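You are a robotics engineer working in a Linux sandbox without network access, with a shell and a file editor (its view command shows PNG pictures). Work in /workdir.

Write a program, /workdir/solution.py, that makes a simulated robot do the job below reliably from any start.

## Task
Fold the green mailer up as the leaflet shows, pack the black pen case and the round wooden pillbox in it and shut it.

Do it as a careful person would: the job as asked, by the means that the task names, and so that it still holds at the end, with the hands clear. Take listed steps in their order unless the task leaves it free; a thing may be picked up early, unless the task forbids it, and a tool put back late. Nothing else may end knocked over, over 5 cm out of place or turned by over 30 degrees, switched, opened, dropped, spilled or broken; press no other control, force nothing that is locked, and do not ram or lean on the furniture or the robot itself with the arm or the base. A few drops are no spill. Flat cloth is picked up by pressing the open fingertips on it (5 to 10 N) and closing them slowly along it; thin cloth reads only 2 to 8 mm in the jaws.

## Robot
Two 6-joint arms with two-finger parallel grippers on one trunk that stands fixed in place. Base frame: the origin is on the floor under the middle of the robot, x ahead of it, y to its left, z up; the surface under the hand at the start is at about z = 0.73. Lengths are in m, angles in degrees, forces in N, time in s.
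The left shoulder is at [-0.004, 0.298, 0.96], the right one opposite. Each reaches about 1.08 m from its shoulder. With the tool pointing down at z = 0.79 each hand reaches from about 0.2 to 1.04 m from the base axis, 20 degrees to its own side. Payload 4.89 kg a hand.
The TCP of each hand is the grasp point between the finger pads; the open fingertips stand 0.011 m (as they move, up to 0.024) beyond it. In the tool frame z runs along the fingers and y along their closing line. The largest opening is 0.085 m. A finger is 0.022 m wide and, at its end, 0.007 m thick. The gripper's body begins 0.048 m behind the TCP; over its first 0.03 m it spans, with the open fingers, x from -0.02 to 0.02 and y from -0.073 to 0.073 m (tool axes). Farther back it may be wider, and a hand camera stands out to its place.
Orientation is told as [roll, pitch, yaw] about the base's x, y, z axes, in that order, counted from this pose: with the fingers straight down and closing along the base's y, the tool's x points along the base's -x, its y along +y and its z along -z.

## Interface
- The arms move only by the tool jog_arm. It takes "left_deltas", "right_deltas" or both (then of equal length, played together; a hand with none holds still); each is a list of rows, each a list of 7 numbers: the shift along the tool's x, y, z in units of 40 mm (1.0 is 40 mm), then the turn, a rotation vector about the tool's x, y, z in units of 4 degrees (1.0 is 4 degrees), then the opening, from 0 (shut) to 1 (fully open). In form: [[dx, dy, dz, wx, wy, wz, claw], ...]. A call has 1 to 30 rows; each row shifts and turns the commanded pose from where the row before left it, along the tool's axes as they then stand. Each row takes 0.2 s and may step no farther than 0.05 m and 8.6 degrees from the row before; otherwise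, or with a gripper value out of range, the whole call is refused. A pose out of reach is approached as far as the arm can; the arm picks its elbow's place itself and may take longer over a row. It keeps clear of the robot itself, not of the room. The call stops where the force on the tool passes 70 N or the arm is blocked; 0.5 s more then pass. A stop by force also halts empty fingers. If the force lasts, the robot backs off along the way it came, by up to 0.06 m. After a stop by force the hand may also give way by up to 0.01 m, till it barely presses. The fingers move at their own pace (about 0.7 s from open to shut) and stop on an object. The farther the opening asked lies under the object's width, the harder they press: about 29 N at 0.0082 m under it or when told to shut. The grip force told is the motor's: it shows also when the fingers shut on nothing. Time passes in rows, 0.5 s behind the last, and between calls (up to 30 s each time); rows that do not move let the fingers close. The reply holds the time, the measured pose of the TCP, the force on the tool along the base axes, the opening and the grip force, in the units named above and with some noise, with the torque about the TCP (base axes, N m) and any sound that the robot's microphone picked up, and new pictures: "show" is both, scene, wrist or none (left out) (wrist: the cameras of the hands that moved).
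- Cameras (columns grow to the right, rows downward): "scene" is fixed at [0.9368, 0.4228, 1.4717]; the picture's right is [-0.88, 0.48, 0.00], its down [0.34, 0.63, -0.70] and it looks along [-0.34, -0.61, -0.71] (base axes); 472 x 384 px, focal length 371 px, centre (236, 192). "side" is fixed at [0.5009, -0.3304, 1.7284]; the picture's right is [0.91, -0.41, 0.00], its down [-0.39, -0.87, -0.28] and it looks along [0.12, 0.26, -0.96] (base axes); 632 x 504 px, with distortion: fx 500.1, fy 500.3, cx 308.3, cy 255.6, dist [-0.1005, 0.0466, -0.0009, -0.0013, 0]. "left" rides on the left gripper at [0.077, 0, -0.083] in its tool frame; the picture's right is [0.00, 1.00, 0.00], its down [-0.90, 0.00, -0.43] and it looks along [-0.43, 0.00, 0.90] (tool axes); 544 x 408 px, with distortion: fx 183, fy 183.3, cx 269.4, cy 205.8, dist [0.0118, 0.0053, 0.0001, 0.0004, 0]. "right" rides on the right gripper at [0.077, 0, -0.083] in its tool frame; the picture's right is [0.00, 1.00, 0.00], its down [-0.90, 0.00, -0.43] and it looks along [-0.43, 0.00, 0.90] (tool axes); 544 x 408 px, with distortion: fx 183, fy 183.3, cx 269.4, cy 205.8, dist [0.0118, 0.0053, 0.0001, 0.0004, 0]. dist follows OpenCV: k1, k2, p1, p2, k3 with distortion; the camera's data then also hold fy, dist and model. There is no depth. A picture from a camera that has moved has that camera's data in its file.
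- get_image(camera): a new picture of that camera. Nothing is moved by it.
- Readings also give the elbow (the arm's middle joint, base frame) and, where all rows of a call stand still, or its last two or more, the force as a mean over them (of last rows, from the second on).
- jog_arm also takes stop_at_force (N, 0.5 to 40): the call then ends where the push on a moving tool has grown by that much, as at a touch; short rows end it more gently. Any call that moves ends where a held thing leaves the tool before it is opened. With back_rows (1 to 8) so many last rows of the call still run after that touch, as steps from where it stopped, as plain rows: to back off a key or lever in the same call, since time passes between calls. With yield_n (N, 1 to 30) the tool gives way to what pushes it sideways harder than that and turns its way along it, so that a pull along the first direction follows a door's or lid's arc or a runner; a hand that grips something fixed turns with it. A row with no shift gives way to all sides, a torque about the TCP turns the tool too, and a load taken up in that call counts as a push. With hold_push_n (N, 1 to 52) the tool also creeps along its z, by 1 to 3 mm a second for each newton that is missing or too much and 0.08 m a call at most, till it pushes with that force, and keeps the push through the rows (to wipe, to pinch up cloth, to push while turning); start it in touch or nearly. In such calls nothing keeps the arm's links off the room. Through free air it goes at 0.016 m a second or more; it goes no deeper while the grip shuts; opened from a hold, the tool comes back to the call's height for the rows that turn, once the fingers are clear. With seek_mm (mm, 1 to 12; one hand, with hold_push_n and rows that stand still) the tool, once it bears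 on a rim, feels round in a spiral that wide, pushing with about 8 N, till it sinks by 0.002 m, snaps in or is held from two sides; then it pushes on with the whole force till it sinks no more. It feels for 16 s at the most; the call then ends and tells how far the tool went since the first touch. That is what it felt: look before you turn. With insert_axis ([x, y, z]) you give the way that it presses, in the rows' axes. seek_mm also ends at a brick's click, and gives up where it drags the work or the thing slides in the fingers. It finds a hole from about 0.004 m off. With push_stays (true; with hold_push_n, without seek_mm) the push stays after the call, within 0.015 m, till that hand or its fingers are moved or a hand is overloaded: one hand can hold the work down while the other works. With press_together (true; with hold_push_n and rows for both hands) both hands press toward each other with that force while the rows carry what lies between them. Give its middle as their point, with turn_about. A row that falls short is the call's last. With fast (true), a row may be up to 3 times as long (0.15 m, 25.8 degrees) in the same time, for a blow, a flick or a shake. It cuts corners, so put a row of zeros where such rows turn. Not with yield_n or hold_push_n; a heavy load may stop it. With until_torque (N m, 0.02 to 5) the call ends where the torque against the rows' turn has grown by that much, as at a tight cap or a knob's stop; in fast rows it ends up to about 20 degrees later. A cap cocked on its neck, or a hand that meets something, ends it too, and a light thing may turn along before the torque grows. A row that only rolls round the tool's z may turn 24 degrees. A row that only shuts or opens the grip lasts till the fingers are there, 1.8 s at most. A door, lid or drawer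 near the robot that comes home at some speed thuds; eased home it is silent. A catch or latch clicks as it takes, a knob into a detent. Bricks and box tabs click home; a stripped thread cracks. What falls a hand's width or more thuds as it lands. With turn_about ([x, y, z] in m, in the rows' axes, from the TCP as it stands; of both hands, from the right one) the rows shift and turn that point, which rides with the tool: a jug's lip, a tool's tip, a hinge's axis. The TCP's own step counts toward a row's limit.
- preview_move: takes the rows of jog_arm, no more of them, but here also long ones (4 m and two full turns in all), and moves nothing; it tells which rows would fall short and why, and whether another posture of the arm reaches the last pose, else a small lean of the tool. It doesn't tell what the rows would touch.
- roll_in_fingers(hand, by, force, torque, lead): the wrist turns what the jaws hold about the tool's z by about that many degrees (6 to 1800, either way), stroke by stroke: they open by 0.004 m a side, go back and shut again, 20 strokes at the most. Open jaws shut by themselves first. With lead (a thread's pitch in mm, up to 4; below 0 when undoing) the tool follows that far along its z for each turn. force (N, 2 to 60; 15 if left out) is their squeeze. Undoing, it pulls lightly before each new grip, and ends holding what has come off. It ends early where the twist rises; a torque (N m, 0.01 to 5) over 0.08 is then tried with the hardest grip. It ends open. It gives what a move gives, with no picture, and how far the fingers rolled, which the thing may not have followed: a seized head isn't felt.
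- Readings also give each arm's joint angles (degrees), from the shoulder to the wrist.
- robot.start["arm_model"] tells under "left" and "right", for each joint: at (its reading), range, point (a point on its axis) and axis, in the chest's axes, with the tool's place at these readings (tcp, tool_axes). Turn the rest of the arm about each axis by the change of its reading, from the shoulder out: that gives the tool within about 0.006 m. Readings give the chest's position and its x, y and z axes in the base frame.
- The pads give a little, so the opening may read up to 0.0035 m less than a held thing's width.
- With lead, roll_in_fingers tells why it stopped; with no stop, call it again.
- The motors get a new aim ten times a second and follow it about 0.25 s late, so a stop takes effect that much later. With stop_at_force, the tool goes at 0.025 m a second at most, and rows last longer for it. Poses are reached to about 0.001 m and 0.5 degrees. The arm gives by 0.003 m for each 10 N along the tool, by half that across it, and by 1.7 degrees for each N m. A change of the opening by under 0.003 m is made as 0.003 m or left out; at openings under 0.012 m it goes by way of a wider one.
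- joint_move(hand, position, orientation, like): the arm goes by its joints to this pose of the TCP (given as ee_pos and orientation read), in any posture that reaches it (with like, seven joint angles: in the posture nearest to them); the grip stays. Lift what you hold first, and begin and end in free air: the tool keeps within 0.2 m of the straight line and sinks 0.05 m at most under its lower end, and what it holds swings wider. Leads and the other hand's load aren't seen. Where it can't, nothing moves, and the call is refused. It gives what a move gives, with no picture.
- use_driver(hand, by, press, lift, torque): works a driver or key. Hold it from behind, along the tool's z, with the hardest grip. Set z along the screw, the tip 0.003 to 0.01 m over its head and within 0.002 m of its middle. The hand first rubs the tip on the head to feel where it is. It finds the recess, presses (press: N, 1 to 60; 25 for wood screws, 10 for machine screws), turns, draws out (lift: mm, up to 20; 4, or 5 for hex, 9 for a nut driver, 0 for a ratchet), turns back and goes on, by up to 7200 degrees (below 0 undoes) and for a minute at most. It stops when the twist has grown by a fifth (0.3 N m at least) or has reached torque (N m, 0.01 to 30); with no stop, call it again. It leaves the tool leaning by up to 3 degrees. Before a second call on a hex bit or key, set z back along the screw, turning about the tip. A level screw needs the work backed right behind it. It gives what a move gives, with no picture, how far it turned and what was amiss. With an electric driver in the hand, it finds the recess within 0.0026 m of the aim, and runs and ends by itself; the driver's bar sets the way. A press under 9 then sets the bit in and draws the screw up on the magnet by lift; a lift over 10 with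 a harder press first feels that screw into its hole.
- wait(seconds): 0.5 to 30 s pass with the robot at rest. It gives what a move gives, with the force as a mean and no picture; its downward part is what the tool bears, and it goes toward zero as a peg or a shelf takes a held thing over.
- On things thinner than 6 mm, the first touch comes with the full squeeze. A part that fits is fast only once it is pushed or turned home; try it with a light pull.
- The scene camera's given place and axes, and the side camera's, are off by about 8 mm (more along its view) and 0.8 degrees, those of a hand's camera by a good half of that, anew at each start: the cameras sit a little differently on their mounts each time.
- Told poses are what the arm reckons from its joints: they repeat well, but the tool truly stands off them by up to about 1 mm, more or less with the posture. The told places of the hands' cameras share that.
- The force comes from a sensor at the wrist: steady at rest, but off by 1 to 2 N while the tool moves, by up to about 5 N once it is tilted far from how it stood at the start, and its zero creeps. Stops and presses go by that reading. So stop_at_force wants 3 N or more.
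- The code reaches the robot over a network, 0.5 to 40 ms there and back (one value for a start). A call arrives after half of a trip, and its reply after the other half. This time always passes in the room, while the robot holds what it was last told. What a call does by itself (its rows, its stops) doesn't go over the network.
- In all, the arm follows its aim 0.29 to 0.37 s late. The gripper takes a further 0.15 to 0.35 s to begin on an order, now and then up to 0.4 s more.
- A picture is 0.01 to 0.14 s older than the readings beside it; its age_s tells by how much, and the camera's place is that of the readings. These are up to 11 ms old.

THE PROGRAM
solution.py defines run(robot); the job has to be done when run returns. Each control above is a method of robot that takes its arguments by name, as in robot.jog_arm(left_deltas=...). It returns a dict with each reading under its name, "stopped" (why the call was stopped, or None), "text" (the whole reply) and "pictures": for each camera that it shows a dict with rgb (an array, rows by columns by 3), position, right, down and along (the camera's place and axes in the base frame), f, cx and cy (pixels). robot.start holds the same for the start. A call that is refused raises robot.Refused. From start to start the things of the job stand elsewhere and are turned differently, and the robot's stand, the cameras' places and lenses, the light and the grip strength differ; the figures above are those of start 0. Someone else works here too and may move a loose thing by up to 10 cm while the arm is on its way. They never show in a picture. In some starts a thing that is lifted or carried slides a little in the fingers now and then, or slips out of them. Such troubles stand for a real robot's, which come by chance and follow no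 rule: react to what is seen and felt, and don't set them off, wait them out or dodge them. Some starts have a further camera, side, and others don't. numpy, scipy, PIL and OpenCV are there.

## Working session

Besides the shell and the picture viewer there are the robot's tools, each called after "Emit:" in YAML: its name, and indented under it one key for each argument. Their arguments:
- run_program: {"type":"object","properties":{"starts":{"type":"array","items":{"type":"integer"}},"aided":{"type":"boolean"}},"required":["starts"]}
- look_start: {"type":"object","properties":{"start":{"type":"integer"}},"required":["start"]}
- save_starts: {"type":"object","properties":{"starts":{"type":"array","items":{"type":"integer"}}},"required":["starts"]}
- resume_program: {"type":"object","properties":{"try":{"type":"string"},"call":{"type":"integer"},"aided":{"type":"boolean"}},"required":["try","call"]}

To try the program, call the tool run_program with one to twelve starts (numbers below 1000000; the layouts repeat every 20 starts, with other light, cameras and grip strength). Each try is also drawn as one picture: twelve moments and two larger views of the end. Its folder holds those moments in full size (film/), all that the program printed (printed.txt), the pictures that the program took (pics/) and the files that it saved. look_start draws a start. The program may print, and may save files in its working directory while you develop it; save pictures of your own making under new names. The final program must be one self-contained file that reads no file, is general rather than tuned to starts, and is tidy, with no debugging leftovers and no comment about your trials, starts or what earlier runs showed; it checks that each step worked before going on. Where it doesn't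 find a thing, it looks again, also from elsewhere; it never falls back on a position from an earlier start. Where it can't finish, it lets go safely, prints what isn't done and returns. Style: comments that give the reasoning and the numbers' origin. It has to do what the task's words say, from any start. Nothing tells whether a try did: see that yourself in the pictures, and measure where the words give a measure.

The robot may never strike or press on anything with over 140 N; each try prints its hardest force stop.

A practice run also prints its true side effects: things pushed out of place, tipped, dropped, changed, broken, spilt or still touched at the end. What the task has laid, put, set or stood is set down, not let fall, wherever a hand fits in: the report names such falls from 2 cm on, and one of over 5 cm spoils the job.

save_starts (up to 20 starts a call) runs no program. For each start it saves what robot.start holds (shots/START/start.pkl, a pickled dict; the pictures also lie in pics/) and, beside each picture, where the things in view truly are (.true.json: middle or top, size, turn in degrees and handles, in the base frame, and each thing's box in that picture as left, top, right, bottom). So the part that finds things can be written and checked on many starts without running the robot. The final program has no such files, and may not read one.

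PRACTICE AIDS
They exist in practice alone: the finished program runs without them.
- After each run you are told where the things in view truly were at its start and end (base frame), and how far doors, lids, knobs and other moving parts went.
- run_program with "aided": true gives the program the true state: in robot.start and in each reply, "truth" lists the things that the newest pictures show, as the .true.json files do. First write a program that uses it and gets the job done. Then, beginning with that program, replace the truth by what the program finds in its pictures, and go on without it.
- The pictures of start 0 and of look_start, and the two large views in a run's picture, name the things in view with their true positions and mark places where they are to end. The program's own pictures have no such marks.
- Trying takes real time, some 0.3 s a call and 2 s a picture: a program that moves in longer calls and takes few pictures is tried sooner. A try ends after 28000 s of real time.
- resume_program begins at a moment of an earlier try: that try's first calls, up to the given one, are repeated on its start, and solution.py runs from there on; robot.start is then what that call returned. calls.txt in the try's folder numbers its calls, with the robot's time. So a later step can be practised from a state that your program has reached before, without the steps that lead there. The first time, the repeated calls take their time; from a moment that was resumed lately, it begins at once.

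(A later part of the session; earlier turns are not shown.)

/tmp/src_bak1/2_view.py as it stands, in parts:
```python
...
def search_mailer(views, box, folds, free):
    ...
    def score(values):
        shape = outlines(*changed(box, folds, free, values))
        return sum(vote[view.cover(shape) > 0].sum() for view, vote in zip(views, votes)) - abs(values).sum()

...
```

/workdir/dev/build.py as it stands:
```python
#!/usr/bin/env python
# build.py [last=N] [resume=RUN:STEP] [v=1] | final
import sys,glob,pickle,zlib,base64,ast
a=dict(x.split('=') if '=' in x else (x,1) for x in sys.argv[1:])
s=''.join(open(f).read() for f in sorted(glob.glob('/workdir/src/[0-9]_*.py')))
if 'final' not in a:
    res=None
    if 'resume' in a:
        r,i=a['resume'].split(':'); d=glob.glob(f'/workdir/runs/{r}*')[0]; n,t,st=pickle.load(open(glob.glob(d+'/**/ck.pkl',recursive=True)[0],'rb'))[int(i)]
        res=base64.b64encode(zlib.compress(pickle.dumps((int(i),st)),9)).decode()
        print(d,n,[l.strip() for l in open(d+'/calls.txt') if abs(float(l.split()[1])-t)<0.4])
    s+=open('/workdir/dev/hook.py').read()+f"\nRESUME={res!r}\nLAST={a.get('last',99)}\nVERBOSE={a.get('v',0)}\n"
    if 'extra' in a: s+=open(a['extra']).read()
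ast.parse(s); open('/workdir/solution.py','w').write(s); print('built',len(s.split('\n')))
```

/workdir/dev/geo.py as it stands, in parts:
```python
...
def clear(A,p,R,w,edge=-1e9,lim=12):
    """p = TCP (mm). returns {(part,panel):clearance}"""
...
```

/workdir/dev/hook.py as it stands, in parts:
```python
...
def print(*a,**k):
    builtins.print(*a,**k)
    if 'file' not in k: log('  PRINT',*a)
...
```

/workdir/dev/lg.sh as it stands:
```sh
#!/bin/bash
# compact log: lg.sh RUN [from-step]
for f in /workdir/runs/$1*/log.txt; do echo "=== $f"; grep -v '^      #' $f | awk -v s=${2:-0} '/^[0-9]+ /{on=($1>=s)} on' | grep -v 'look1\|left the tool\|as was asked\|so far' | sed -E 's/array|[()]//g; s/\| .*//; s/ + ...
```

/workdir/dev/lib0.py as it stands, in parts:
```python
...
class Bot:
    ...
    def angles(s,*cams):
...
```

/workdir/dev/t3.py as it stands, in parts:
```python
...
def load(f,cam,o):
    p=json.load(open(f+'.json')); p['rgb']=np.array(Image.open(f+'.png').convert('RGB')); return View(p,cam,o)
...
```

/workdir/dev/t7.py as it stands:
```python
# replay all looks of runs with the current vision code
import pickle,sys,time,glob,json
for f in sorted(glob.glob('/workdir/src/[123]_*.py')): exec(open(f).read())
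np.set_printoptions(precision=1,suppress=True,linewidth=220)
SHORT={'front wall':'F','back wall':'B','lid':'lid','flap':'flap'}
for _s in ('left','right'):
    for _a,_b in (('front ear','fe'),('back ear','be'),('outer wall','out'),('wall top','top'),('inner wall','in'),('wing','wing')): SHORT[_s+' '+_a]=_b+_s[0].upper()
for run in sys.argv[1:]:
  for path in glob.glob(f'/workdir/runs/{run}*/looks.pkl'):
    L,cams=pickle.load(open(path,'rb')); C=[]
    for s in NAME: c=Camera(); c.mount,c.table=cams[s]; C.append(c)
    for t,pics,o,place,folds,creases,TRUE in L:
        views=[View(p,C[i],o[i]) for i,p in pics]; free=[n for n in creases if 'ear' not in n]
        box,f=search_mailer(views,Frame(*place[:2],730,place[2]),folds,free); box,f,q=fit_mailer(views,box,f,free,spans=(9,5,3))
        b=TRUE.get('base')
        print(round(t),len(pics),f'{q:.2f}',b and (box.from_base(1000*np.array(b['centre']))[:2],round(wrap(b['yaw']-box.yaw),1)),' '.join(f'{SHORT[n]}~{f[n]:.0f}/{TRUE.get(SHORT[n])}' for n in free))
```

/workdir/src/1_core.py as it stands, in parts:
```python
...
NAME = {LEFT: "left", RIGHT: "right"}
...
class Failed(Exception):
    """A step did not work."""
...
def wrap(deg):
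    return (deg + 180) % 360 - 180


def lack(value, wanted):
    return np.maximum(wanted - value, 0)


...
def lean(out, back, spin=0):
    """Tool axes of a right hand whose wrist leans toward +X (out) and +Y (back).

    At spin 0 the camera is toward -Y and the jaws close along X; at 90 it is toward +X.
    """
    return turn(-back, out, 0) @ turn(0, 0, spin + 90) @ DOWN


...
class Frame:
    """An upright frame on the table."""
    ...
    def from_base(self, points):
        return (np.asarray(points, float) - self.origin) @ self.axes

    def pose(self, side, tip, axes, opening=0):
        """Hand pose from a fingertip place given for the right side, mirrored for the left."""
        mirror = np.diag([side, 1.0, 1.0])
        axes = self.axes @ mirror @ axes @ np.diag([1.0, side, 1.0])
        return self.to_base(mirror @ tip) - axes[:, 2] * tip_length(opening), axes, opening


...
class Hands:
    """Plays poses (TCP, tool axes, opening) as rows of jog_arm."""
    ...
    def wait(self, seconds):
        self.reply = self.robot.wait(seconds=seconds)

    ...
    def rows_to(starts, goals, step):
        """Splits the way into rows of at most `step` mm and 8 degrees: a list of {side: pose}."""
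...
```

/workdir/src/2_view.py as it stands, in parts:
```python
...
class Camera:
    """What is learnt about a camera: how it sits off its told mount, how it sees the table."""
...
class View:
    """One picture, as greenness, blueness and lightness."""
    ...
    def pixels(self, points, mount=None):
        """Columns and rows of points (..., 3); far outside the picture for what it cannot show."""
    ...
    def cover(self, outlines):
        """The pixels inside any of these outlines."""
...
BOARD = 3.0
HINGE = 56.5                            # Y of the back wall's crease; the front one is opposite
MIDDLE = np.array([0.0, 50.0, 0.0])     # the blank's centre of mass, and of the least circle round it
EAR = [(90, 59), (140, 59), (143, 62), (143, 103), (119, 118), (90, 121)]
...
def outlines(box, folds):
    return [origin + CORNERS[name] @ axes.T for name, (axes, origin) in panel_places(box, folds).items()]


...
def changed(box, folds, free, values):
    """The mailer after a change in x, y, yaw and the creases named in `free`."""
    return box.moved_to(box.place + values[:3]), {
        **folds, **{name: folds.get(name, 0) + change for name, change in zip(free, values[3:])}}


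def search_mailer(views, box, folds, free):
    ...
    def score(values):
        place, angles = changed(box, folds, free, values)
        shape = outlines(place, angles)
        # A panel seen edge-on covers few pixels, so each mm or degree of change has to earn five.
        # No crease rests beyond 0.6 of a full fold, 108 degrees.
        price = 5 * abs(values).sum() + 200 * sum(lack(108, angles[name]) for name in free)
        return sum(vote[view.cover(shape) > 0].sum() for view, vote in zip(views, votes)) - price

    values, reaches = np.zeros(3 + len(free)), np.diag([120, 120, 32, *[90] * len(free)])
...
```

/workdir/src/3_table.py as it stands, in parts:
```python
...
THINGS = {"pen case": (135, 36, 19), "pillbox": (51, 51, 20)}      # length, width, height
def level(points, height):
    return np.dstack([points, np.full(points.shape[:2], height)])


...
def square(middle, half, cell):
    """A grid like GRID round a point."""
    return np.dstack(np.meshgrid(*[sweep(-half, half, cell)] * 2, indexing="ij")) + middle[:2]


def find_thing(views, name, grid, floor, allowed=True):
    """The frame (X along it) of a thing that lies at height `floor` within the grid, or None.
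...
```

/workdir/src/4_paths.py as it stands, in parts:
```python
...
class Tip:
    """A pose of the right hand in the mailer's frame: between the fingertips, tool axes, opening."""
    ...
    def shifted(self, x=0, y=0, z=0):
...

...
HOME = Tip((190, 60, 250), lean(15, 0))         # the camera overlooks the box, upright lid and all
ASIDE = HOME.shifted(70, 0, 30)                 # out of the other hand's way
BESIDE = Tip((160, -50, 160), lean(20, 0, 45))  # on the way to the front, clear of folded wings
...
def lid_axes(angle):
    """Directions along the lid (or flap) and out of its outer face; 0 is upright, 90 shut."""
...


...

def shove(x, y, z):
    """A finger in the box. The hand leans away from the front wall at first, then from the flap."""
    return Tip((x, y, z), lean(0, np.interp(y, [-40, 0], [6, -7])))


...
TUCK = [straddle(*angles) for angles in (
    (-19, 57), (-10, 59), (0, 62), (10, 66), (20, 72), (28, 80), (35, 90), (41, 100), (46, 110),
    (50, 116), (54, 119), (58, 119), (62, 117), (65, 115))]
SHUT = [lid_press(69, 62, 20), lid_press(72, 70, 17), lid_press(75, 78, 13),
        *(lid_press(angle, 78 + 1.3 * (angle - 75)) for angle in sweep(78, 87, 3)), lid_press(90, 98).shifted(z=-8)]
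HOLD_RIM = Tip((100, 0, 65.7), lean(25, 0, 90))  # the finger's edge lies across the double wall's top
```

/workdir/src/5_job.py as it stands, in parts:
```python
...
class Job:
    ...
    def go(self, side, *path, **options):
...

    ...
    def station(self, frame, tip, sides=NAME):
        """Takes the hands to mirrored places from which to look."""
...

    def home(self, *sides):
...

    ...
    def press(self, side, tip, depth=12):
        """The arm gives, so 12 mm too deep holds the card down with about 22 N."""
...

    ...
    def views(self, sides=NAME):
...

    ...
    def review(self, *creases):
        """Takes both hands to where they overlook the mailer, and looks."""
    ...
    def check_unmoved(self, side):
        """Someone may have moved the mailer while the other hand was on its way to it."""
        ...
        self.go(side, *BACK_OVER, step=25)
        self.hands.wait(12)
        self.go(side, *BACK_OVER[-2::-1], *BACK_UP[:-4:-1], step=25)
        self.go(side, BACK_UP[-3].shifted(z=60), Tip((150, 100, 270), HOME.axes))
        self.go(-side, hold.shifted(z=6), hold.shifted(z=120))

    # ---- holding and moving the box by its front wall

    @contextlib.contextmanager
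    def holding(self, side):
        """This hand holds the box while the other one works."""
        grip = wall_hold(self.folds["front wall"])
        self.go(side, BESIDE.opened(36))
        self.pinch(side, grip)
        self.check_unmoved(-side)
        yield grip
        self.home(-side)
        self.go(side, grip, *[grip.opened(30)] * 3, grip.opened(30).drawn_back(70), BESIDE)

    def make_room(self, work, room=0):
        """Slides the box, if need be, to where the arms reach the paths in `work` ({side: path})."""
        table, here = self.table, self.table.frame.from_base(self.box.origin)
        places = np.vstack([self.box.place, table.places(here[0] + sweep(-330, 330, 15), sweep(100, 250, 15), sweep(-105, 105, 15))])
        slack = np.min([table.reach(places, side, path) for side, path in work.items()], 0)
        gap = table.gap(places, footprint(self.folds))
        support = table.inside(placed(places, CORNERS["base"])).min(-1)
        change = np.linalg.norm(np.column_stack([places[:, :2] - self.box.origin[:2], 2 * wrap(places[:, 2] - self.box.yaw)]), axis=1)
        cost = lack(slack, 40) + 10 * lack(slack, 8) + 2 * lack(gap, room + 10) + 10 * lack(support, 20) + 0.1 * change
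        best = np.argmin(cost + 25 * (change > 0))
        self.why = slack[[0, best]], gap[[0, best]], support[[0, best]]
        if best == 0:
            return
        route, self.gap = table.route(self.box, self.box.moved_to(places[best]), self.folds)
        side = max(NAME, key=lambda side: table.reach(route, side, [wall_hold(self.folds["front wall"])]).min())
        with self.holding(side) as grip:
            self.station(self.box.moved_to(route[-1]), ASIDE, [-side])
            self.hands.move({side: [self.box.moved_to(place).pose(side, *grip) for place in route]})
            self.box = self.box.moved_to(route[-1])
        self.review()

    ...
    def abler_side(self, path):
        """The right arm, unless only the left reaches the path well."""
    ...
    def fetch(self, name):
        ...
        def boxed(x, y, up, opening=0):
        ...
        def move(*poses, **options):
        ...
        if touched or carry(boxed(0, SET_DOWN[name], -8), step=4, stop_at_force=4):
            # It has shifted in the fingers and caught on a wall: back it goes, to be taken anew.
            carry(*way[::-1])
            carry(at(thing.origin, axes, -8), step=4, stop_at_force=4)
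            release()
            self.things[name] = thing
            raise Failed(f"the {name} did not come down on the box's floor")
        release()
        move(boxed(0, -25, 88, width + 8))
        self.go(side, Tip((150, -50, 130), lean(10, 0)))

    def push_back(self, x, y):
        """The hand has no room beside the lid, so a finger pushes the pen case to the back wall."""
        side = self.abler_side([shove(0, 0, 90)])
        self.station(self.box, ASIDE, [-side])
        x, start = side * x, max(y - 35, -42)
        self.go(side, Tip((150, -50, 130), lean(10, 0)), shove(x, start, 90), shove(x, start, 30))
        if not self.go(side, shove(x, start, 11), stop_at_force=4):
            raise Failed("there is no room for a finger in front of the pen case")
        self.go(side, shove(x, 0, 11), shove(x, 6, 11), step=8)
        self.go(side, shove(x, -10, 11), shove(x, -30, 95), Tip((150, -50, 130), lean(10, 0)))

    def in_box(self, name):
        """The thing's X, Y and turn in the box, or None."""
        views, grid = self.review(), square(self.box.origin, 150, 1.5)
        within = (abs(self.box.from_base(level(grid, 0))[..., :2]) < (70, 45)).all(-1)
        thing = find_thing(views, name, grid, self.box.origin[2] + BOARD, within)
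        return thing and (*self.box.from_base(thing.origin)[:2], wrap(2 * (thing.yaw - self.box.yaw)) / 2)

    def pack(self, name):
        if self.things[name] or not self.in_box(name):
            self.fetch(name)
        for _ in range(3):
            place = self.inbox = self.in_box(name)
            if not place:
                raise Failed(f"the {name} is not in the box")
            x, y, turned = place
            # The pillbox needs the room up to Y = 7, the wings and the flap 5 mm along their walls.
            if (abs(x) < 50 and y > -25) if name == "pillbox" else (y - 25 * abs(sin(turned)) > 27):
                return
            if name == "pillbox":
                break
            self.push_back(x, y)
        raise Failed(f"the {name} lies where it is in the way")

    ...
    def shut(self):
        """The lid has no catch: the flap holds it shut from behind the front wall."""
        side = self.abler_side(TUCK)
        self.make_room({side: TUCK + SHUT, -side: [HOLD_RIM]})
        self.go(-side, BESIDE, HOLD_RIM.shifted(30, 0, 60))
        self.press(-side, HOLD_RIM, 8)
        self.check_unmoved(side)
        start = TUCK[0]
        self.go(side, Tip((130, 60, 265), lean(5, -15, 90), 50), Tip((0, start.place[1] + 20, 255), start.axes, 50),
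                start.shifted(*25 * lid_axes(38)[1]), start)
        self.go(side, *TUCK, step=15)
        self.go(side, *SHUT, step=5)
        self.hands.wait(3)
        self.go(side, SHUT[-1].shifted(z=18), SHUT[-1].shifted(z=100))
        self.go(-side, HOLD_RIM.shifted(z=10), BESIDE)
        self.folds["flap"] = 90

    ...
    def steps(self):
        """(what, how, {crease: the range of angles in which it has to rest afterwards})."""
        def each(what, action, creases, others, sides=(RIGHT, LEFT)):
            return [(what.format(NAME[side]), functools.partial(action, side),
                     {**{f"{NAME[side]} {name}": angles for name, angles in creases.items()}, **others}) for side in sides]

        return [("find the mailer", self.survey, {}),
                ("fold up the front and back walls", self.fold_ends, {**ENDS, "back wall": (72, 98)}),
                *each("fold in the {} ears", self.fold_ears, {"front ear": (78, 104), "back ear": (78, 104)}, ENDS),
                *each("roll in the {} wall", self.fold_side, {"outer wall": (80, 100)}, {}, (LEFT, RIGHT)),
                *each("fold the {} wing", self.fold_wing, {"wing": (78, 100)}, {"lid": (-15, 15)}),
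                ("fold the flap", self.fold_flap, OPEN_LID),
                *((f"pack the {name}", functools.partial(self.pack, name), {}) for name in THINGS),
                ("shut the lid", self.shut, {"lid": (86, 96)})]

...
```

```bash
cd /workdir; dev/lg.sh 047 | head -24; grep '      #' runs/047*/log.txt | head -22 | cut -c1-130; cat > dev/t8.py <<'E'
# show the finds of a run: t8.py RUN index...
import pickle,sys,glob
for f in sorted(glob.glob('/workdir/src/[123]_*.py')): exec(open(f).read())
d=glob.glob(f'/workdir/runs/{sys.argv[1]}*')[0]
L,cams=pickle.load(open(d+'/looks.pkl','rb')); F=pickle.load(open(d+'/finds.pkl','rb')); C=[]
for s in NAME: c=Camera(); c.mount,c.table=cams[s]; C.append(c)
rows=[]
for i in map(int,sys.argv[2:]):
    name,pics,floor,t=F[i]; views=[View(p,C[k],0) for k,p in pics]; grid=square(1000*np.array(t['centre']),130,1)
    r=find_thing(views,name,square(1000*np.array(t['centre']),130,1.5),floor); print(name,find_thing.score,r and r.place,t['centre'],t['yaw'])
    ims=[cv2.remap(v.picture['rgb'],np.float32(v.pixels(level(grid,floor+THINGS[name][2]))),None,1)[:,:,::-1] for v in views]
    ims+=[np.zeros_like(ims[0])]*(2-len(ims))+[cv2.cvtColor(cv2.resize(np.uint8(255*find_thing.like),ims[0].shape[:2]),8)]
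    rows.append(np.hstack([cv2.convertScaleAbs(i,alpha=1.6) for i in ims]))
cv2.imwrite('/workdir/m0.png',cv2.resize(np.vstack(rows),None,fx=1.5,fy=1.5))
E
python dev/t8.py 047 1 2
```

```text
=== /workdir/runs/047_start120/log.txt
9 pack the pen case
 find pen case 0.83 [ 324. , -133.3], -66 true [ 322.5, -132.9, 9. ], -65, 0
 [look] t=546 [598.5 -1.5 -56.3] q=0.79 err=[ 1. -1.2] 0.3 tilt=0 
 find pen case 0.52 [-0.8, -1.2], -2 true [-2. , -0.4, 12. ], 0, 0
 [look] t=558 [605.9 3.3 -56.5] q=0.81 err=[ 0.6 -1.5] 0.5 tilt=0 
 find pen case 0.50 [-0.9, 25.8], 2 true [-2. , 25.4, 12. ], 0, 0
 [look] t=570 [607.5 4.5 -56.5] q=0.78 err=[ 1. -1.2] 0.5 tilt=0 
 find pen case 0.42 None true [-2.2, 32. , 12. ], 1, 0
 !! FAILED the pen case is not in the box ['pack:raise Failedf"the {name} is not in the ']
 <failed> t=570 [ 1. , -1.2, 1. ], 0 beL=89.5 beR=89.5 flap=56.5 inL=89.8 inR=93.7 lid=-17.9 outL=89.6 outR=89.6 topL=89.5 topR=85.7 wingL=87.3 wingR=87.4 FL [-0.1 -0.4 -0.6] FR [-0.3 -1.1 1.3] o=0.0,
 PRINT Trying again: the pen case is not in the box.
 [look] t=572 [607.5 4.3 -56.4] q=0.80 err=[ 0.9 -1.1] 0.4 tilt=0 
 [look] t=575 [607.4 4.3 -56.4] q=0.81 err=[ 0.8 -1. ] 0.4 tilt=0 
 find pen case 0.42 [-0.5, 29.1], 2 true [-2.3, 32.2, 12. ], 0, 0
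 [look] t=577 [607.4 4.3 -56.4] q=0.79 err=[ 0.8 -1. ] 0.4 tilt=0 
 find pen case 0.42 None true [-2.3, 32.2, 12. ], 0, 0
 !! FAILED the pen case is not in the box ['pack:raise Failedf"the {name} is not in the ']
 <failed> t=577 [ 0.8, -1. , 1. ], 0 beL=89.5 beR=89.5 flap=56.5 inL=89.8 inR=93.7 lid=-17.9 outL=89.6 outR=89.6 topL=89.5 topR=85.7 wingL=87.3 wingR=87.4 FL [-0.2 -0.7 -0.9] FR [ 0.1 -1. 0.9] o=0.0,0
 PRINT Trying again: the pen case is not in the box.
 [look] t=580 [607.4 4.3 -56.4] q=0.80 err=[ 0.9 -1.1] 0.4 tilt=0 
 [look] t=582 [607.4 4.3 -56.4] q=0.80 err=[ 0.8 -1. ] 0.4 tilt=0 
 find pen case 0.43 [-0.5, 29.1], 0 true [-2.3, 32.2, 12. ], 0, 0
 [look] t=585 [607.4 4.3 -56.4] q=0.79 err=[ 0.9 -1.1] 0.4 tilt=0 
      #1 t=518.0 FL [ 0.2 -0.9 -1.3] FR [-0.4 -0.4  0.9] o=0.0,0.0 self.hands.move({side: [self.aloft(self.hands.aim[side])] fo
      #2 t=519.1 FL [ 0.5 -0.5 -0.9] FR [-0.2 -0.7  1.1] o=0.0,0.0 self.hands.move({side: [self.reachable(side, frame.pose(side
      #3 t=521.1 FL [ 0.4 -0.1 -0.7] FR [ 0.6 -0.3  0.4] o=0.0,66.0 self.hands.move({side: [self.aloft(hover), hover]})
      #6 t=524.2 FL [ 0.5 -0.3 -0.8] FR [ 0.4 -0.4  0.3] o=0.0,66.0 return self.hands.move({side: poses}, **options)
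      #7 t=525.8 FL [ 0.1 -0.3 -0.9] FR [ 0.5 -0.1  0. ] o=0.0,66.0 return self.hands.move({side: poses}, **options)
      #8 t=528.1 FL [ 0.6  0.1 -0.9] FR [ 0.2 -1.1  1.4] o=0.0,33.6 return self.hands.move({side: poses}, **options)
      #9 t=532.7 FL [ 0.3 -0.7 -1. ] FR [ 0.6 -0.5 -0.5] o=0.0,33.6 return self.hands.move({side: poses}, **options)
      #10 t=535.9 FL [ 0.  -0.9 -0.7] FR [ 0.2 -0.2  0. ] o=0.0,33.6 return self.hands.move({side: poses}, **options)
      #11 t=537.6 FL [ 0.2 -0.6 -0.8] FR [ 0.2 -0.   0.7] o=0.0,33.6 return self.hands.move({side: poses}, **options)
      #12 t=539.4 FL [-0.1 -1.  -0.7] FR [ 0.6 -0.3 -0.2] o=0.0,44.4 return self.hands.move({side: poses}, **options)
      #13 t=540.4 FL [ 0.2 -0.5 -0.9] FR [ 0.8 -0.3 -0.3] o=0.0,44.4 return self.hands.move({side: poses}, **options)
      #14 t=543.6 FL [ 0.  -0.9 -1.1] FR [ 0.3 -0.4  0.4] o=0.0,0.0 self.go(side, Tip((150, -50, 130), lean(10, 0)))
      #15 t=545.0 FL [ 0.1 -0.3 -0.5] FR [ 0.7 -0.4  1.1] o=0.0,0.0 self.hands.move({side: [self.reachable(side, frame.pose(side
      #19 t=548.1 FL [ 0.6 -0.6 -1.2] FR [-0.  -0.7  0.8] o=0.0,0.0 self.hands.move({side: [self.reachable(side, frame.pose(side
      #20 t=550.7 FL [-0.2 -0.8 -1. ] FR [ 0.5  0.2 -0.1] o=0.0,0.0 self.go(side, Tip((150, -50, 130), lean(10, 0)), shove(x, st
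      #21 t=552.1 FL [ 0.1 -0.7 -0.9] FR [ 1.2 -0.6  0.2] o=0.0,0.0 if not self.go(side, shove(x, start, 11), stop_at_force=4):
      #22 t=553.7 FL [-0.  -0.7 -1. ] FR [ 0.5 -1.2  0.1] o=0.0,0.0 self.go(side, shove(x, 0, 11), shove(x, 6, 11), step=8)
      #23 t=555.8 FL [ 0.4 -1.1 -0.9] FR [ 0.2 -0.5  0.5] o=0.0,0.0 self.go(side, shove(x, -10, 11), shove(x, -30, 95), Tip((150
      #24 t=557.2 FL [-0.1 -0.9 -0.6] FR [-0.3 -0.8  0.8] o=0.0,0.0 self.hands.move({side: [self.reachable(side, frame.pose(side
      #28 t=560.2 FL [ 0.1 -0.4 -0.9] FR [ 0.  -0.7  0.6] o=0.0,0.0 self.hands.move({side: [self.reachable(side, frame.pose(side
      #29 t=562.8 FL [-0.5 -0.9 -0.9] FR [ 0.3 -0.2 -0.1] o=0.0,0.0 self.go(side, Tip((150, -50, 130), lean(10, 0)), shove(x, st
      #30 t=564.2 FL [ 0.1 -1.1 -1.2] FR [ 0.5 -0.2 -0.1] o=0.0,0.0 if not self.go(side, shove(x, start, 11), stop_at_force=4):
pen case 0.5318385 [596.24855491  -2.25433526 123.98843931] [0.597, 0.0, 0.742] -56.0
pen case 0.5039385 [626.75144509  18.24855491 126.24277457] [0.626, 0.019, 0.742] -56.0
```

View /workdir/m0.png

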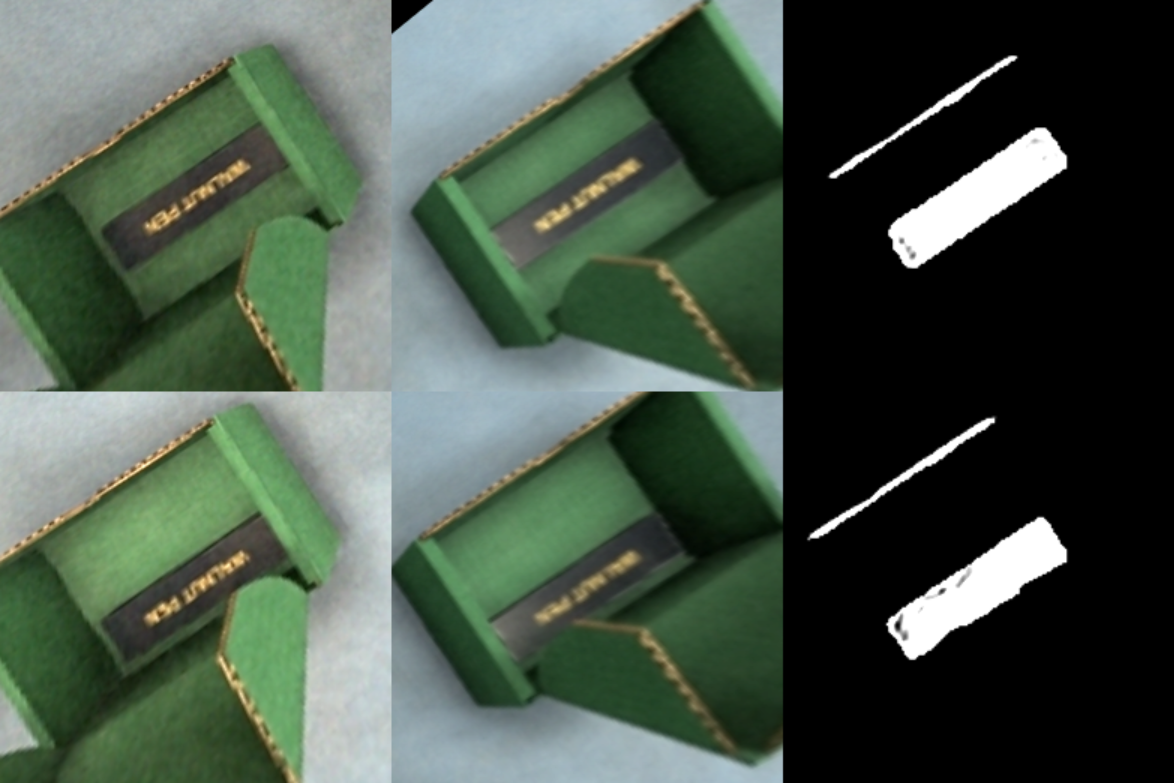

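```bash
cd /workdir; python - <<'E'
p='src/4_paths.py'; s=open(p).read()
s=s.replace('''

def shove(x, y, z):''','''
OVER_BOX = Tip((-70, -40, 150), lean(-8, 0, 90))    # the camera then sees the whole floor


def shove(x, y, z):''')
open(p,'w').write(s)
p='src/5_job.py'; s=open(p).read()
s=s.replace('''    def make_room(self''','''    @contextlib.contextmanager
    def steadying(self, side):
        """The same by a finger on a finished side wall, which leaves the box's opening free."""
        self.go(side, BESIDE, HOLD_RIM.shifted(30, 0, 60))
        self.press(side, HOLD_RIM, 8)
        self.check_unmoved(-side)
        yield
        self.go(side, HOLD_RIM.shifted(z=10), BESIDE)

    def make_room(self''')
a=s.index("    def push_back"); b=s.index("    def pack(")
s=s[:a]+'''    def push_back(self, x, y):
        """The hand has no room beside the lid, so a finger pushes the pen case to the back wall."""
        side = self.abler_side([shove(0, 0, 90)])
        x, start = side * x, max(y - 35, -42)
        self.make_room({side: [shove(x, start, 90), shove(x, 6, 11)], -side: [HOLD_RIM]})
        with self.steadying(-side):
            self.go(side, OFF_BOX, shove(x, start, 90), shove(x, start, 30))
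            if not self.go(side, shove(x, start, 11), stop_at_force=4):
                raise Failed("there is no room for a finger in front of the pen case")
            self.go(side, shove(x, 0, 11), shove(x, 6, 11), step=8)
            self.go(side, shove(x, -10, 11), shove(x, -30, 95), OFF_BOX)

    def in_box(self, name):
        """The thing's X, Y and turn in the box, or None. Ends with both hands overlooking the box."""
        self.review()
        side, grid = self.abler_side([OVER_BOX]), square(self.box.origin, 150, 1.5)
        self.station(self.box, ASIDE, [-side])
        self.go(side, OFF_BOX, OVER_BOX)
        within = (abs(self.box.from_base(level(grid, 0))[..., :2]) < (70, 45)).all(-1)
        thing = find_thing(self.views([side]), name, grid, self.box.origin[2] + BOARD, within)
        self.go(side, OFF_BOX)
        self.home()
        return thing and (*self.box.from_base(thing.origin)[:2], wrap(2 * (thing.yaw - self.box.yaw)) / 2)

'''+s[b:]
s=s.replace('''        move(boxed(0, -25, 88, width + 8))
        self.go(side, Tip((150, -50, 130), lean(10, 0)))''','''        move(boxed(0, -25, 88, width + 8))
        self.go(side, OFF_BOX)''')
a=s.index("        self.go(-side, BESIDE, HOLD_RIM.shifted(30, 0, 60))"); b=s.index('        self.folds["flap"] = 90')
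s=s[:a]+'''        start = TUCK[0]
        with self.steadying(-side):
            self.go(side, Tip((130, 60, 265), lean(5, -15, 90), 50), Tip((0, start.place[1] + 20, 255), start.axes, 50),
                    start.shifted(*25 * lid_axes(38)[1]), start)
            self.go(side, *TUCK, step=15)
            self.go(side, *SHUT, step=5)
            self.hands.wait(3)
            self.go(side, SHUT[-1].shifted(z=18), SHUT[-1].shifted(z=100))
'''+s[b:]
open(p,'w').write(s)
p='src/4_paths.py'; s=open(p).read()
s=s.replace('''OVER_BOX = Tip(''','''OFF_BOX = Tip((150, -50, 140), lean(10, 0, 45))
OVER_BOX = Tip(''')
open(p,'w').write(s)
E
cat > /tmp/d3.py <<'E'
import sys,glob; sys.path.insert(0,'/workdir/dev'); import geo
for f in sorted(glob.glob('/workdir/src/[0-9]_*.py')): exec(compile(open(f).read(),f,'exec'))
A=dict(front=89,back=89,lid=-19,flap=57,**{k+s:90 for k in('fear','bear','wing','out','top','in') for s in 'LR'})
B=Frame(0,0,0,0)
def chk(tag,tips,A=A):
    P=[B.pose(1,*t) for t in tips]; o={}
    for a,b in zip(P,P[1:]):
        for r in Hands.rows_to({1:a},{1:b},12):
            for k,v in geo.clear(A,*r[1],lim=15).items(): o[k]=min(o.get(k,99),v)
    print(tag,geo.fmt({k:v for k,v in o.items() if k[1] not in('base','table')}))
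if __name__=='__main__':
  chk('inspect',[HOME,OFF_BOX,OVER_BOX])
  chk('shove',[OFF_BOX,shove(0,-35,90),shove(0,-35,11),shove(0,0,11),shove(0,6,11),shove(0,-10,11),shove(0,-30,95),OFF_BOX])
  for sp in (90,-90,0): chk('out',[Tip((0,-25,94),lean(0,0,sp),50),OFF_BOX])
  chk('rim',[HOME,BESIDE,HOLD_RIM.shifted(30,0,60),HOLD_RIM.shifted(z=60),HOLD_RIM.shifted(z=6)])
  print(geo.hh(B.pose(1,*OVER_BOX),B.pose(-1,*ASIDE)),geo.hh(B.pose(1,*OVER_BOX),B.pose(-1,*HOME)),geo.hh(B.pose(1,*shove(0,-35,90)),B.pose(-1,*HOLD_RIM)),geo.hh(B.pose(1,*shove(0,0,11)),B.pose(-1,*HOLD_RIM)))
E
python /tmp/d3.py; python dev/build.py v=1 resume=046_start120:9
```

```text
inspect 
shove link/front:5 tip1/front:9 tip-1/front:9 fol/front:10 coup/front:11
out 
out 
out 
rim tip1/topR:6 tip-1/topR:6 tip1/outR:6 tip-1/outR:6 tip1/inR:9 tip-1/inR:9 tip-1/wingR:14
106.85957369288928 60.89780282449055 31.58079631171161 38.11196769757526
/workdir/runs/046_start120 277 ['275 517.2 s wait', '276 517.2 s get_image', '277 517.2 s get_image']
built 1596
```

Emit:
resume_program:
  try: "046_start120"
  call: 277
  aided: true

```text
start 120: the program ran to its end; ended at 719 s after 121 calls; force stops 0; side effects: none; picture: runs/048_start120/film.png
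truly, at the start (base frame, m): green mailer middle [0.566, -0.071, 0.731], turned -107.0 degrees; black pen case middle [0.668, -0.344, 0.739], turned -121.0 degrees; green mailer inside top [0.57, -0.072, 0.733], turned -107.0 degrees; round wooden pillbox middle [0.546, -0.381, 0.74], turned -49.0 degrees; green mailer left wall top middle [0.613, 0.084, 0.731], turned to 0.0 degrees (shut 90.0, open 0.0); green mailer left outer wall middle [0.603, 0.05, 0.731], turned to -0.0 degrees (shut 90.0, open 0.0); green mailer left inner wall middle [0.623, 0.118, 0.731], turned to 0.0 degrees (shut 90.0, open 0.0); green mailer left back ear middle [0.683, 0.014, 0.731], turned to 0.0 degrees (shut 90.0, open 0.0); green mailer left front ear middle [0.516, 0.065, 0.731], turned to -0.0 degrees (shut 90.0, open 0.0); green mailer left lid wing middle [0.766, -0.021, 0.731], turned to 0.0 degrees (shut 90.0, open 0.0); green mailer back wall middle [0.651, -0.097, 0.731], turned to -0.0 degrees (shut 90.0, open 0.0); green mailer front wall middle [0.481, -0.045, 0.731], turned to 0.0 degrees (shut 90.0, open 0.0); green mailer lid middle [0.735, -0.122, 0.731], turned to -0.0 degrees (shut 90.0, open 0.0); green mailer right inner wall middle [0.509, -0.259, 0.731], turned to 0.0 degrees (shut 90.0, open 0.0); green mailer right back ear middle [0.616, -0.206, 0.731], turned to 0.0 degrees (shut 90.0, open 0.0); green mailer tuck flap middle [0.815, -0.146, 0.731], turned to -0.0 degrees (shut 90.0, open 0.0)
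truly, at the end (base frame, m): green mailer middle [0.597, -0.004, 0.731], turned -56.0 degrees; black pen case middle [0.624, 0.019, 0.742], turned -56.0 degrees; green mailer inside top [0.601, -0.002, 0.733], turned -56.0 degrees; green mailer left wall top middle [0.547, 0.071, 0.797], turned to 89.5 degrees (shut 90.0, open 0.0); green mailer right wall top middle [0.648, -0.079, 0.797], turned to 85.7 degrees (shut 90.0, open 0.0); green mailer left lid wing middle [0.553, 0.065, 0.77], turned to 89.1 degrees (shut 90.0, open 0.0); green mailer right lid wing middle [0.644, -0.072, 0.77], turned to 89.1 degrees (shut 90.0, open 0.0); green mailer left outer wall middle [0.546, 0.074, 0.764], turned to 89.6 degrees (shut 90.0, open 0.0); green mailer right outer wall middle [0.649, -0.082, 0.764], turned to 89.6 degrees (shut 90.0, open 0.0); green mailer left inner wall middle [0.549, 0.068, 0.765], turned to 89.9 degrees (shut 90.0, open 0.0); green mailer right inner wall middle [0.645, -0.076, 0.765], turned to 93.7 degrees (shut 90.0, open 0.0); green mailer lid middle [0.598, -0.004, 0.794], turned to 91.4 degrees (shut 90.0, open 0.0); green mailer back wall middle [0.644, 0.027, 0.764], turned to 91.0 degrees (shut 90.0, open 0.0); knurled brass nut middle [0.59, 0.395, 0.745], turned -90.0 degrees; green mailer tuck flap middle [0.553, -0.034, 0.763], turned to 88.2 degrees (shut 90.0, open 0.0); green mailer front wall middle [0.55, -0.035, 0.764], turned to 89.4 degrees (shut 90.0, open 0.0)
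truly, parts that move: green mailer left wall top turns from 90 (shut) to 0 (open) degrees: 0 at the start, 0 to 89.5 on the way, 89.5 at the end; green mailer left outer wall turns from 90 (shut) to 0 (open) degrees: -0 at the start, -0 to 90.3 on the way, 89.6 at the end; green mailer left inner wall turns from 90 (shut) to 0 (open) degrees: 0 at the start, 0 to 89.9 on the way, 89.9 at the end; green mailer left back ear turns from 90 (shut) to 0 (open) degrees: 0 at the start, 0 to 89.8 on the way, 89.5 at the end; green mailer left front ear turns from 90 (shut) to 0 (open) degrees: -0 at the start, -0 to 89.8 on the way, 89.5 at the end; green mailer left lid wing turns from 90 (shut) to 0 (open) degrees: 0 at the start, 0 to 89.2 on the way, 89.1 at the end; green mailer back wall turns from 90 (shut) to 0 (open) degrees: -0 at the start, -0 to 91.2 on the way, 91 at the end; green mailer front wall turns from 90 (shut) to 0 (open) degrees: 0 at the start, 0 to 89.4 on the way, 89.4 at the end
Trying again: the lid rests at 157 degrees.
Trying again: the lid rests at 161 degrees.
Given up: the lid rests at 157 degrees. Not done: shut the lid.
```

```bash
cd /workdir; dev/lg.sh 048; grep '      #' runs/048*/log.txt | tail -12 | cut -c1-130
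```

```text
=== /workdir/runs/048_start120/log.txt
9 pack the pen case
 find pen case 0.86 [ 324. , -133.3], -66 true [ 322.5, -132.9, 9. ], -65, 0
 [look] t=545 [598.6 -2.3 -55.7] q=0.82 err=[ 0.3 -0.9] -0.3 tilt=0 
 find pen case 0.87 [-4.2, -0.8], -1 true [-3.4, -0.8, 12. ], 0, 0
 [look] t=576 [598.5 -2. -55.8] q=0.79 err=[ 0.5 -1. ] -0.2 tilt=0 
 find pen case 0.87 [-4.3, 33.7], 0 true [-3. , 32.9, 12. ], 0, 0
10 pack the pillbox
 find pillbox 0.91 [ 283.2, -256.7], 56 true [ 283.9, -256.6, 10. ], 7, 0
 [look] t=613 [598.5 -2. -55.8] q=0.81 err=[ 0.5 -1. ] -0.2 tilt=0 
 find pillbox 0.90 [ -0.6, -19.5], 56 true [ 0.3, -19. , 13. ], 41, 0
11 shut the lid
 [look] t=653 [597.8 -3. -56.3] q=0.74 err=[ 0.4 -1.2] 0.3 tilt=0 lid~157 
 PRINT Trying again: the lid rests at 157 degrees.
 [look] t=655 [597.8 -3.2 -56.3] q=0.86 err=[ 0.3 -1.1] 0.3 tilt=0 lid~122 
 [look] t=686 [598. -2.9 -56.3] q=0.74 err=[ 0.4 -1.4] 0.3 tilt=0 lid~161 
 PRINT Trying again: the lid rests at 161 degrees.
 [look] t=688 [597.9 -3.1 -56.3] q=0.87 err=[ 0.3 -1.3] 0.3 tilt=0 lid~124 
 [look] t=719 [598. -2.8 -56.3] q=0.74 err=[ 0.4 -1.4] 0.3 tilt=0 lid~157 
 PRINT Given up: the lid rests at 157 degrees. Not done: shut the lid.
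      #98 t=681.8 FL [-0.2 -0.3 -1.4] FR [-0.1 -0.4 -0.1] o=0.0,49.6 self.go(side, HOLD_RIM.shifted(z=10), BESIDE)
      #99 t=684.9 FL [ 0.  -0.5 -1. ] FR [-0.4 -1.2  0.8] o=0.0,0.0 self.hands.move({side: [self.reachable(side, frame.pose(side
      #103 t=687.0 FL [-0.  -0.6 -1. ] FR [ 0.3 -0.6  0.8] o=0.0,0.0 self.hands.move({side: [self.reachable(side, frame.pose(side
      #107 t=691.5 FL [-0.  -0.7 -0.9] FR [ 0.1 -1.   1.2] o=0.0,0.0 self.go(side, BESIDE, HOLD_RIM.shifted(30, 0, 60))
      #108 t=692.8 FL [-0.6 -1.2 -0.8] FR [ 0.5 -0.8  1.1] o=0.0,0.0 self.go(side, tip.shifted(z=60), tip.shifted(z=6))
      #109 t=694.0 FL [-0.8 -4.  17.4] FR [ 0.5 -0.5  1. ] o=0.0,0.0 self.go(side, tip.shifted(z=-depth), step=6)
      #112 t=699.4 FL [-1.  -3.3 15.2] FR [0.6 0.1 0.2] o=0.0,50.4 self.go(side, Tip((130, 60, 265), lean(5, -15, 90), 50), Tip
      #113 t=704.0 FL [-0.8 -2.7 15.8] FR [ 0.1 -1.3  0.7] o=0.0,50.4 self.go(side, *TUCK, step=15)
      #114 t=707.6 FL [-0.6 -2.9 15.6] FR [-1.5 -1.   6.5] o=0.0,50.8 self.go(side, *SHUT, step=5)
      #116 t=712.4 FL [-0.5 -2.7 15.2] FR [-0.3 -1.   0.2] o=0.0,50.4 self.go(side, SHUT[-1].shifted(z=18), SHUT[-1].shifted(z=100
      #117 t=714.4 FL [ 0.3 -0.7 -1.6] FR [-0.2 -1.  -0.2] o=0.0,50.4 self.go(side, HOLD_RIM.shifted(z=10), BESIDE)
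      #118 t=717.6 FL [ 0.1 -0.9 -1.1] FR [-0.  -1.4  1. ] o=0.0,0.0 self.hands.move({side: [self.reachable(side, frame.pose(side
```

```bash
cd /workdir; python - <<'E'
import pickle,glob,cv2,numpy as np
L,cams=pickle.load(open(glob.glob('runs/048*/looks.pkl')[0],'rb'))
for t,pics,o,place,folds,free,TRUE in L:
    if 'lid' in free: print(t,TRUE.get('lid'),TRUE.get('flap')); break
im=np.hstack([p['rgb'][:260,100:450,::-1] for i,p in pics]); cv2.imwrite('m0.png',cv2.resize(im,None,fx=2,fy=2))
E
```

```text
652.9 91.3 None
```

View /workdir/m0.png

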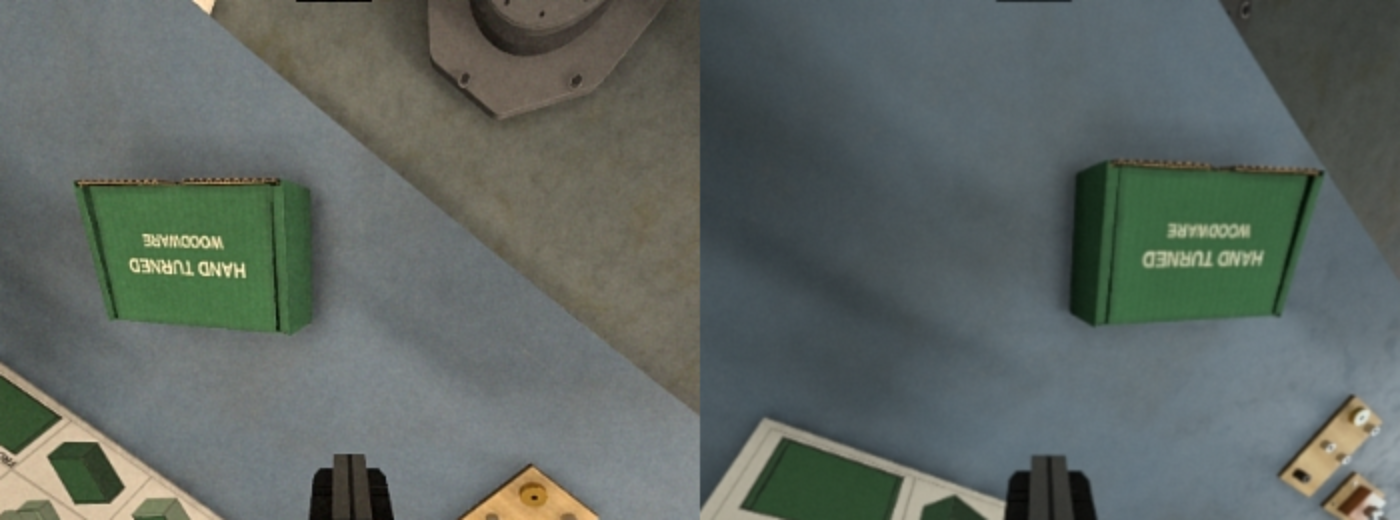

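```bash
cd /workdir; python - <<'E'
p='src/2_view.py'; s=open(p).read()
s=s.replace("""        # No crease rests beyond 0.6 of a full fold, 108 degrees.
        price = 5 * abs(values).sum() + 200 * sum(lack(108, angles[name]) for name in free)
        return sum(vote[view.cover(shape) > 0].sum() for view, vote in zip(views, votes)) - price
""","""        return sum(vote[view.cover(shape) > 0].sum() for view, vote in zip(views, votes)) - 5 * abs(values).sum()
""")
s=s.replace("""        place, angles = changed(box, folds, free, values)
        shape = outlines(place, angles)
""","""        shape = outlines(*changed(box, folds, free, values))
""")
s=s.replace("""        **folds, **{name: folds.get(name, 0) + change for name, change in zip(free, values[3:])}}""",
"""        **folds, **{name: min(folds.get(name, 0) + change, FOLDED) for name, change in zip(free, values[3:])}}""")
s=s.replace("""MIDDLE = np.array""","""FOLDED = 108.0                          # a crease keeps 0.6 of its deepest fold, so none rests beyond this
MIDDLE = np.array""")
open(p,'w').write(s)
p='src/5_job.py'; s=open(p).read()
s=s.replace('''{"lid": (86, 96)})]''','''{"lid": (84, FOLDED), "flap": (75, FOLDED)})]''')
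s=s.replace('''        self.folds["flap"] = 90
''','')
open(p,'w').write(s)
E
python dev/t7.py 048 046_start118 | tail -42 | grep '~'; python dev/build.py v=1
```

```text
653 2 0.87 (array([ 0.2, -1. ]), np.float64(0.2)) lid~108/91.3
655 2 0.85 (array([ 0.3, -1.1]), np.float64(0.3)) lid~108/91.3
686 2 0.86 (array([ 0.4, -1.3]), np.float64(0.2)) lid~108/91.4
688 2 0.86 (array([ 0.3, -1.2]), np.float64(0.3)) lid~108/91.4
719 2 0.85 (array([ 0.4, -1.3]), np.float64(0.3)) lid~108/91.4
137 2 0.94 (array([0.7, 0.3]), np.float64(-0.3)) B~37/38.0
226 2 0.77 (array([-0. ,  0.5]), np.float64(0.6)) F~88/87.1 B~87/None
253 2 0.81 (array([0.7, 0.2]), np.float64(0.0)) F~87/None B~81/None
291 2 0.84 (array([0.8, 1. ]), np.float64(0.1)) F~88/None B~72/None
314 2 0.85 (array([0.3, 1. ]), np.float64(-0.2)) F~88/None B~72/None
352 2 0.96 (array([0.4, 0.7]), np.float64(-0.3)) F~88/None B~69/None
374 2 0.85 (array([ 0.5, -0.5]), np.float64(0.1)) F~88/None B~70/None
439 2 0.86 (array([ 1.3, -1.4]), np.float64(0.7)) outL~89/89.6 F~87/None B~89/None
489 2 0.72 (array([ 0.6, -1.7]), np.float64(-0.3)) outR~90/89.6 F~108/None B~90/None
491 2 0.74 (array([ 0.6, -2.5]), np.float64(-0.3)) outR~89/89.6 F~87/None B~90/None
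494 2 0.77 (array([ 0.8, -2.5]), np.float64(-0.3)) outR~89/89.6 F~87/None B~90/None
built 1593
```

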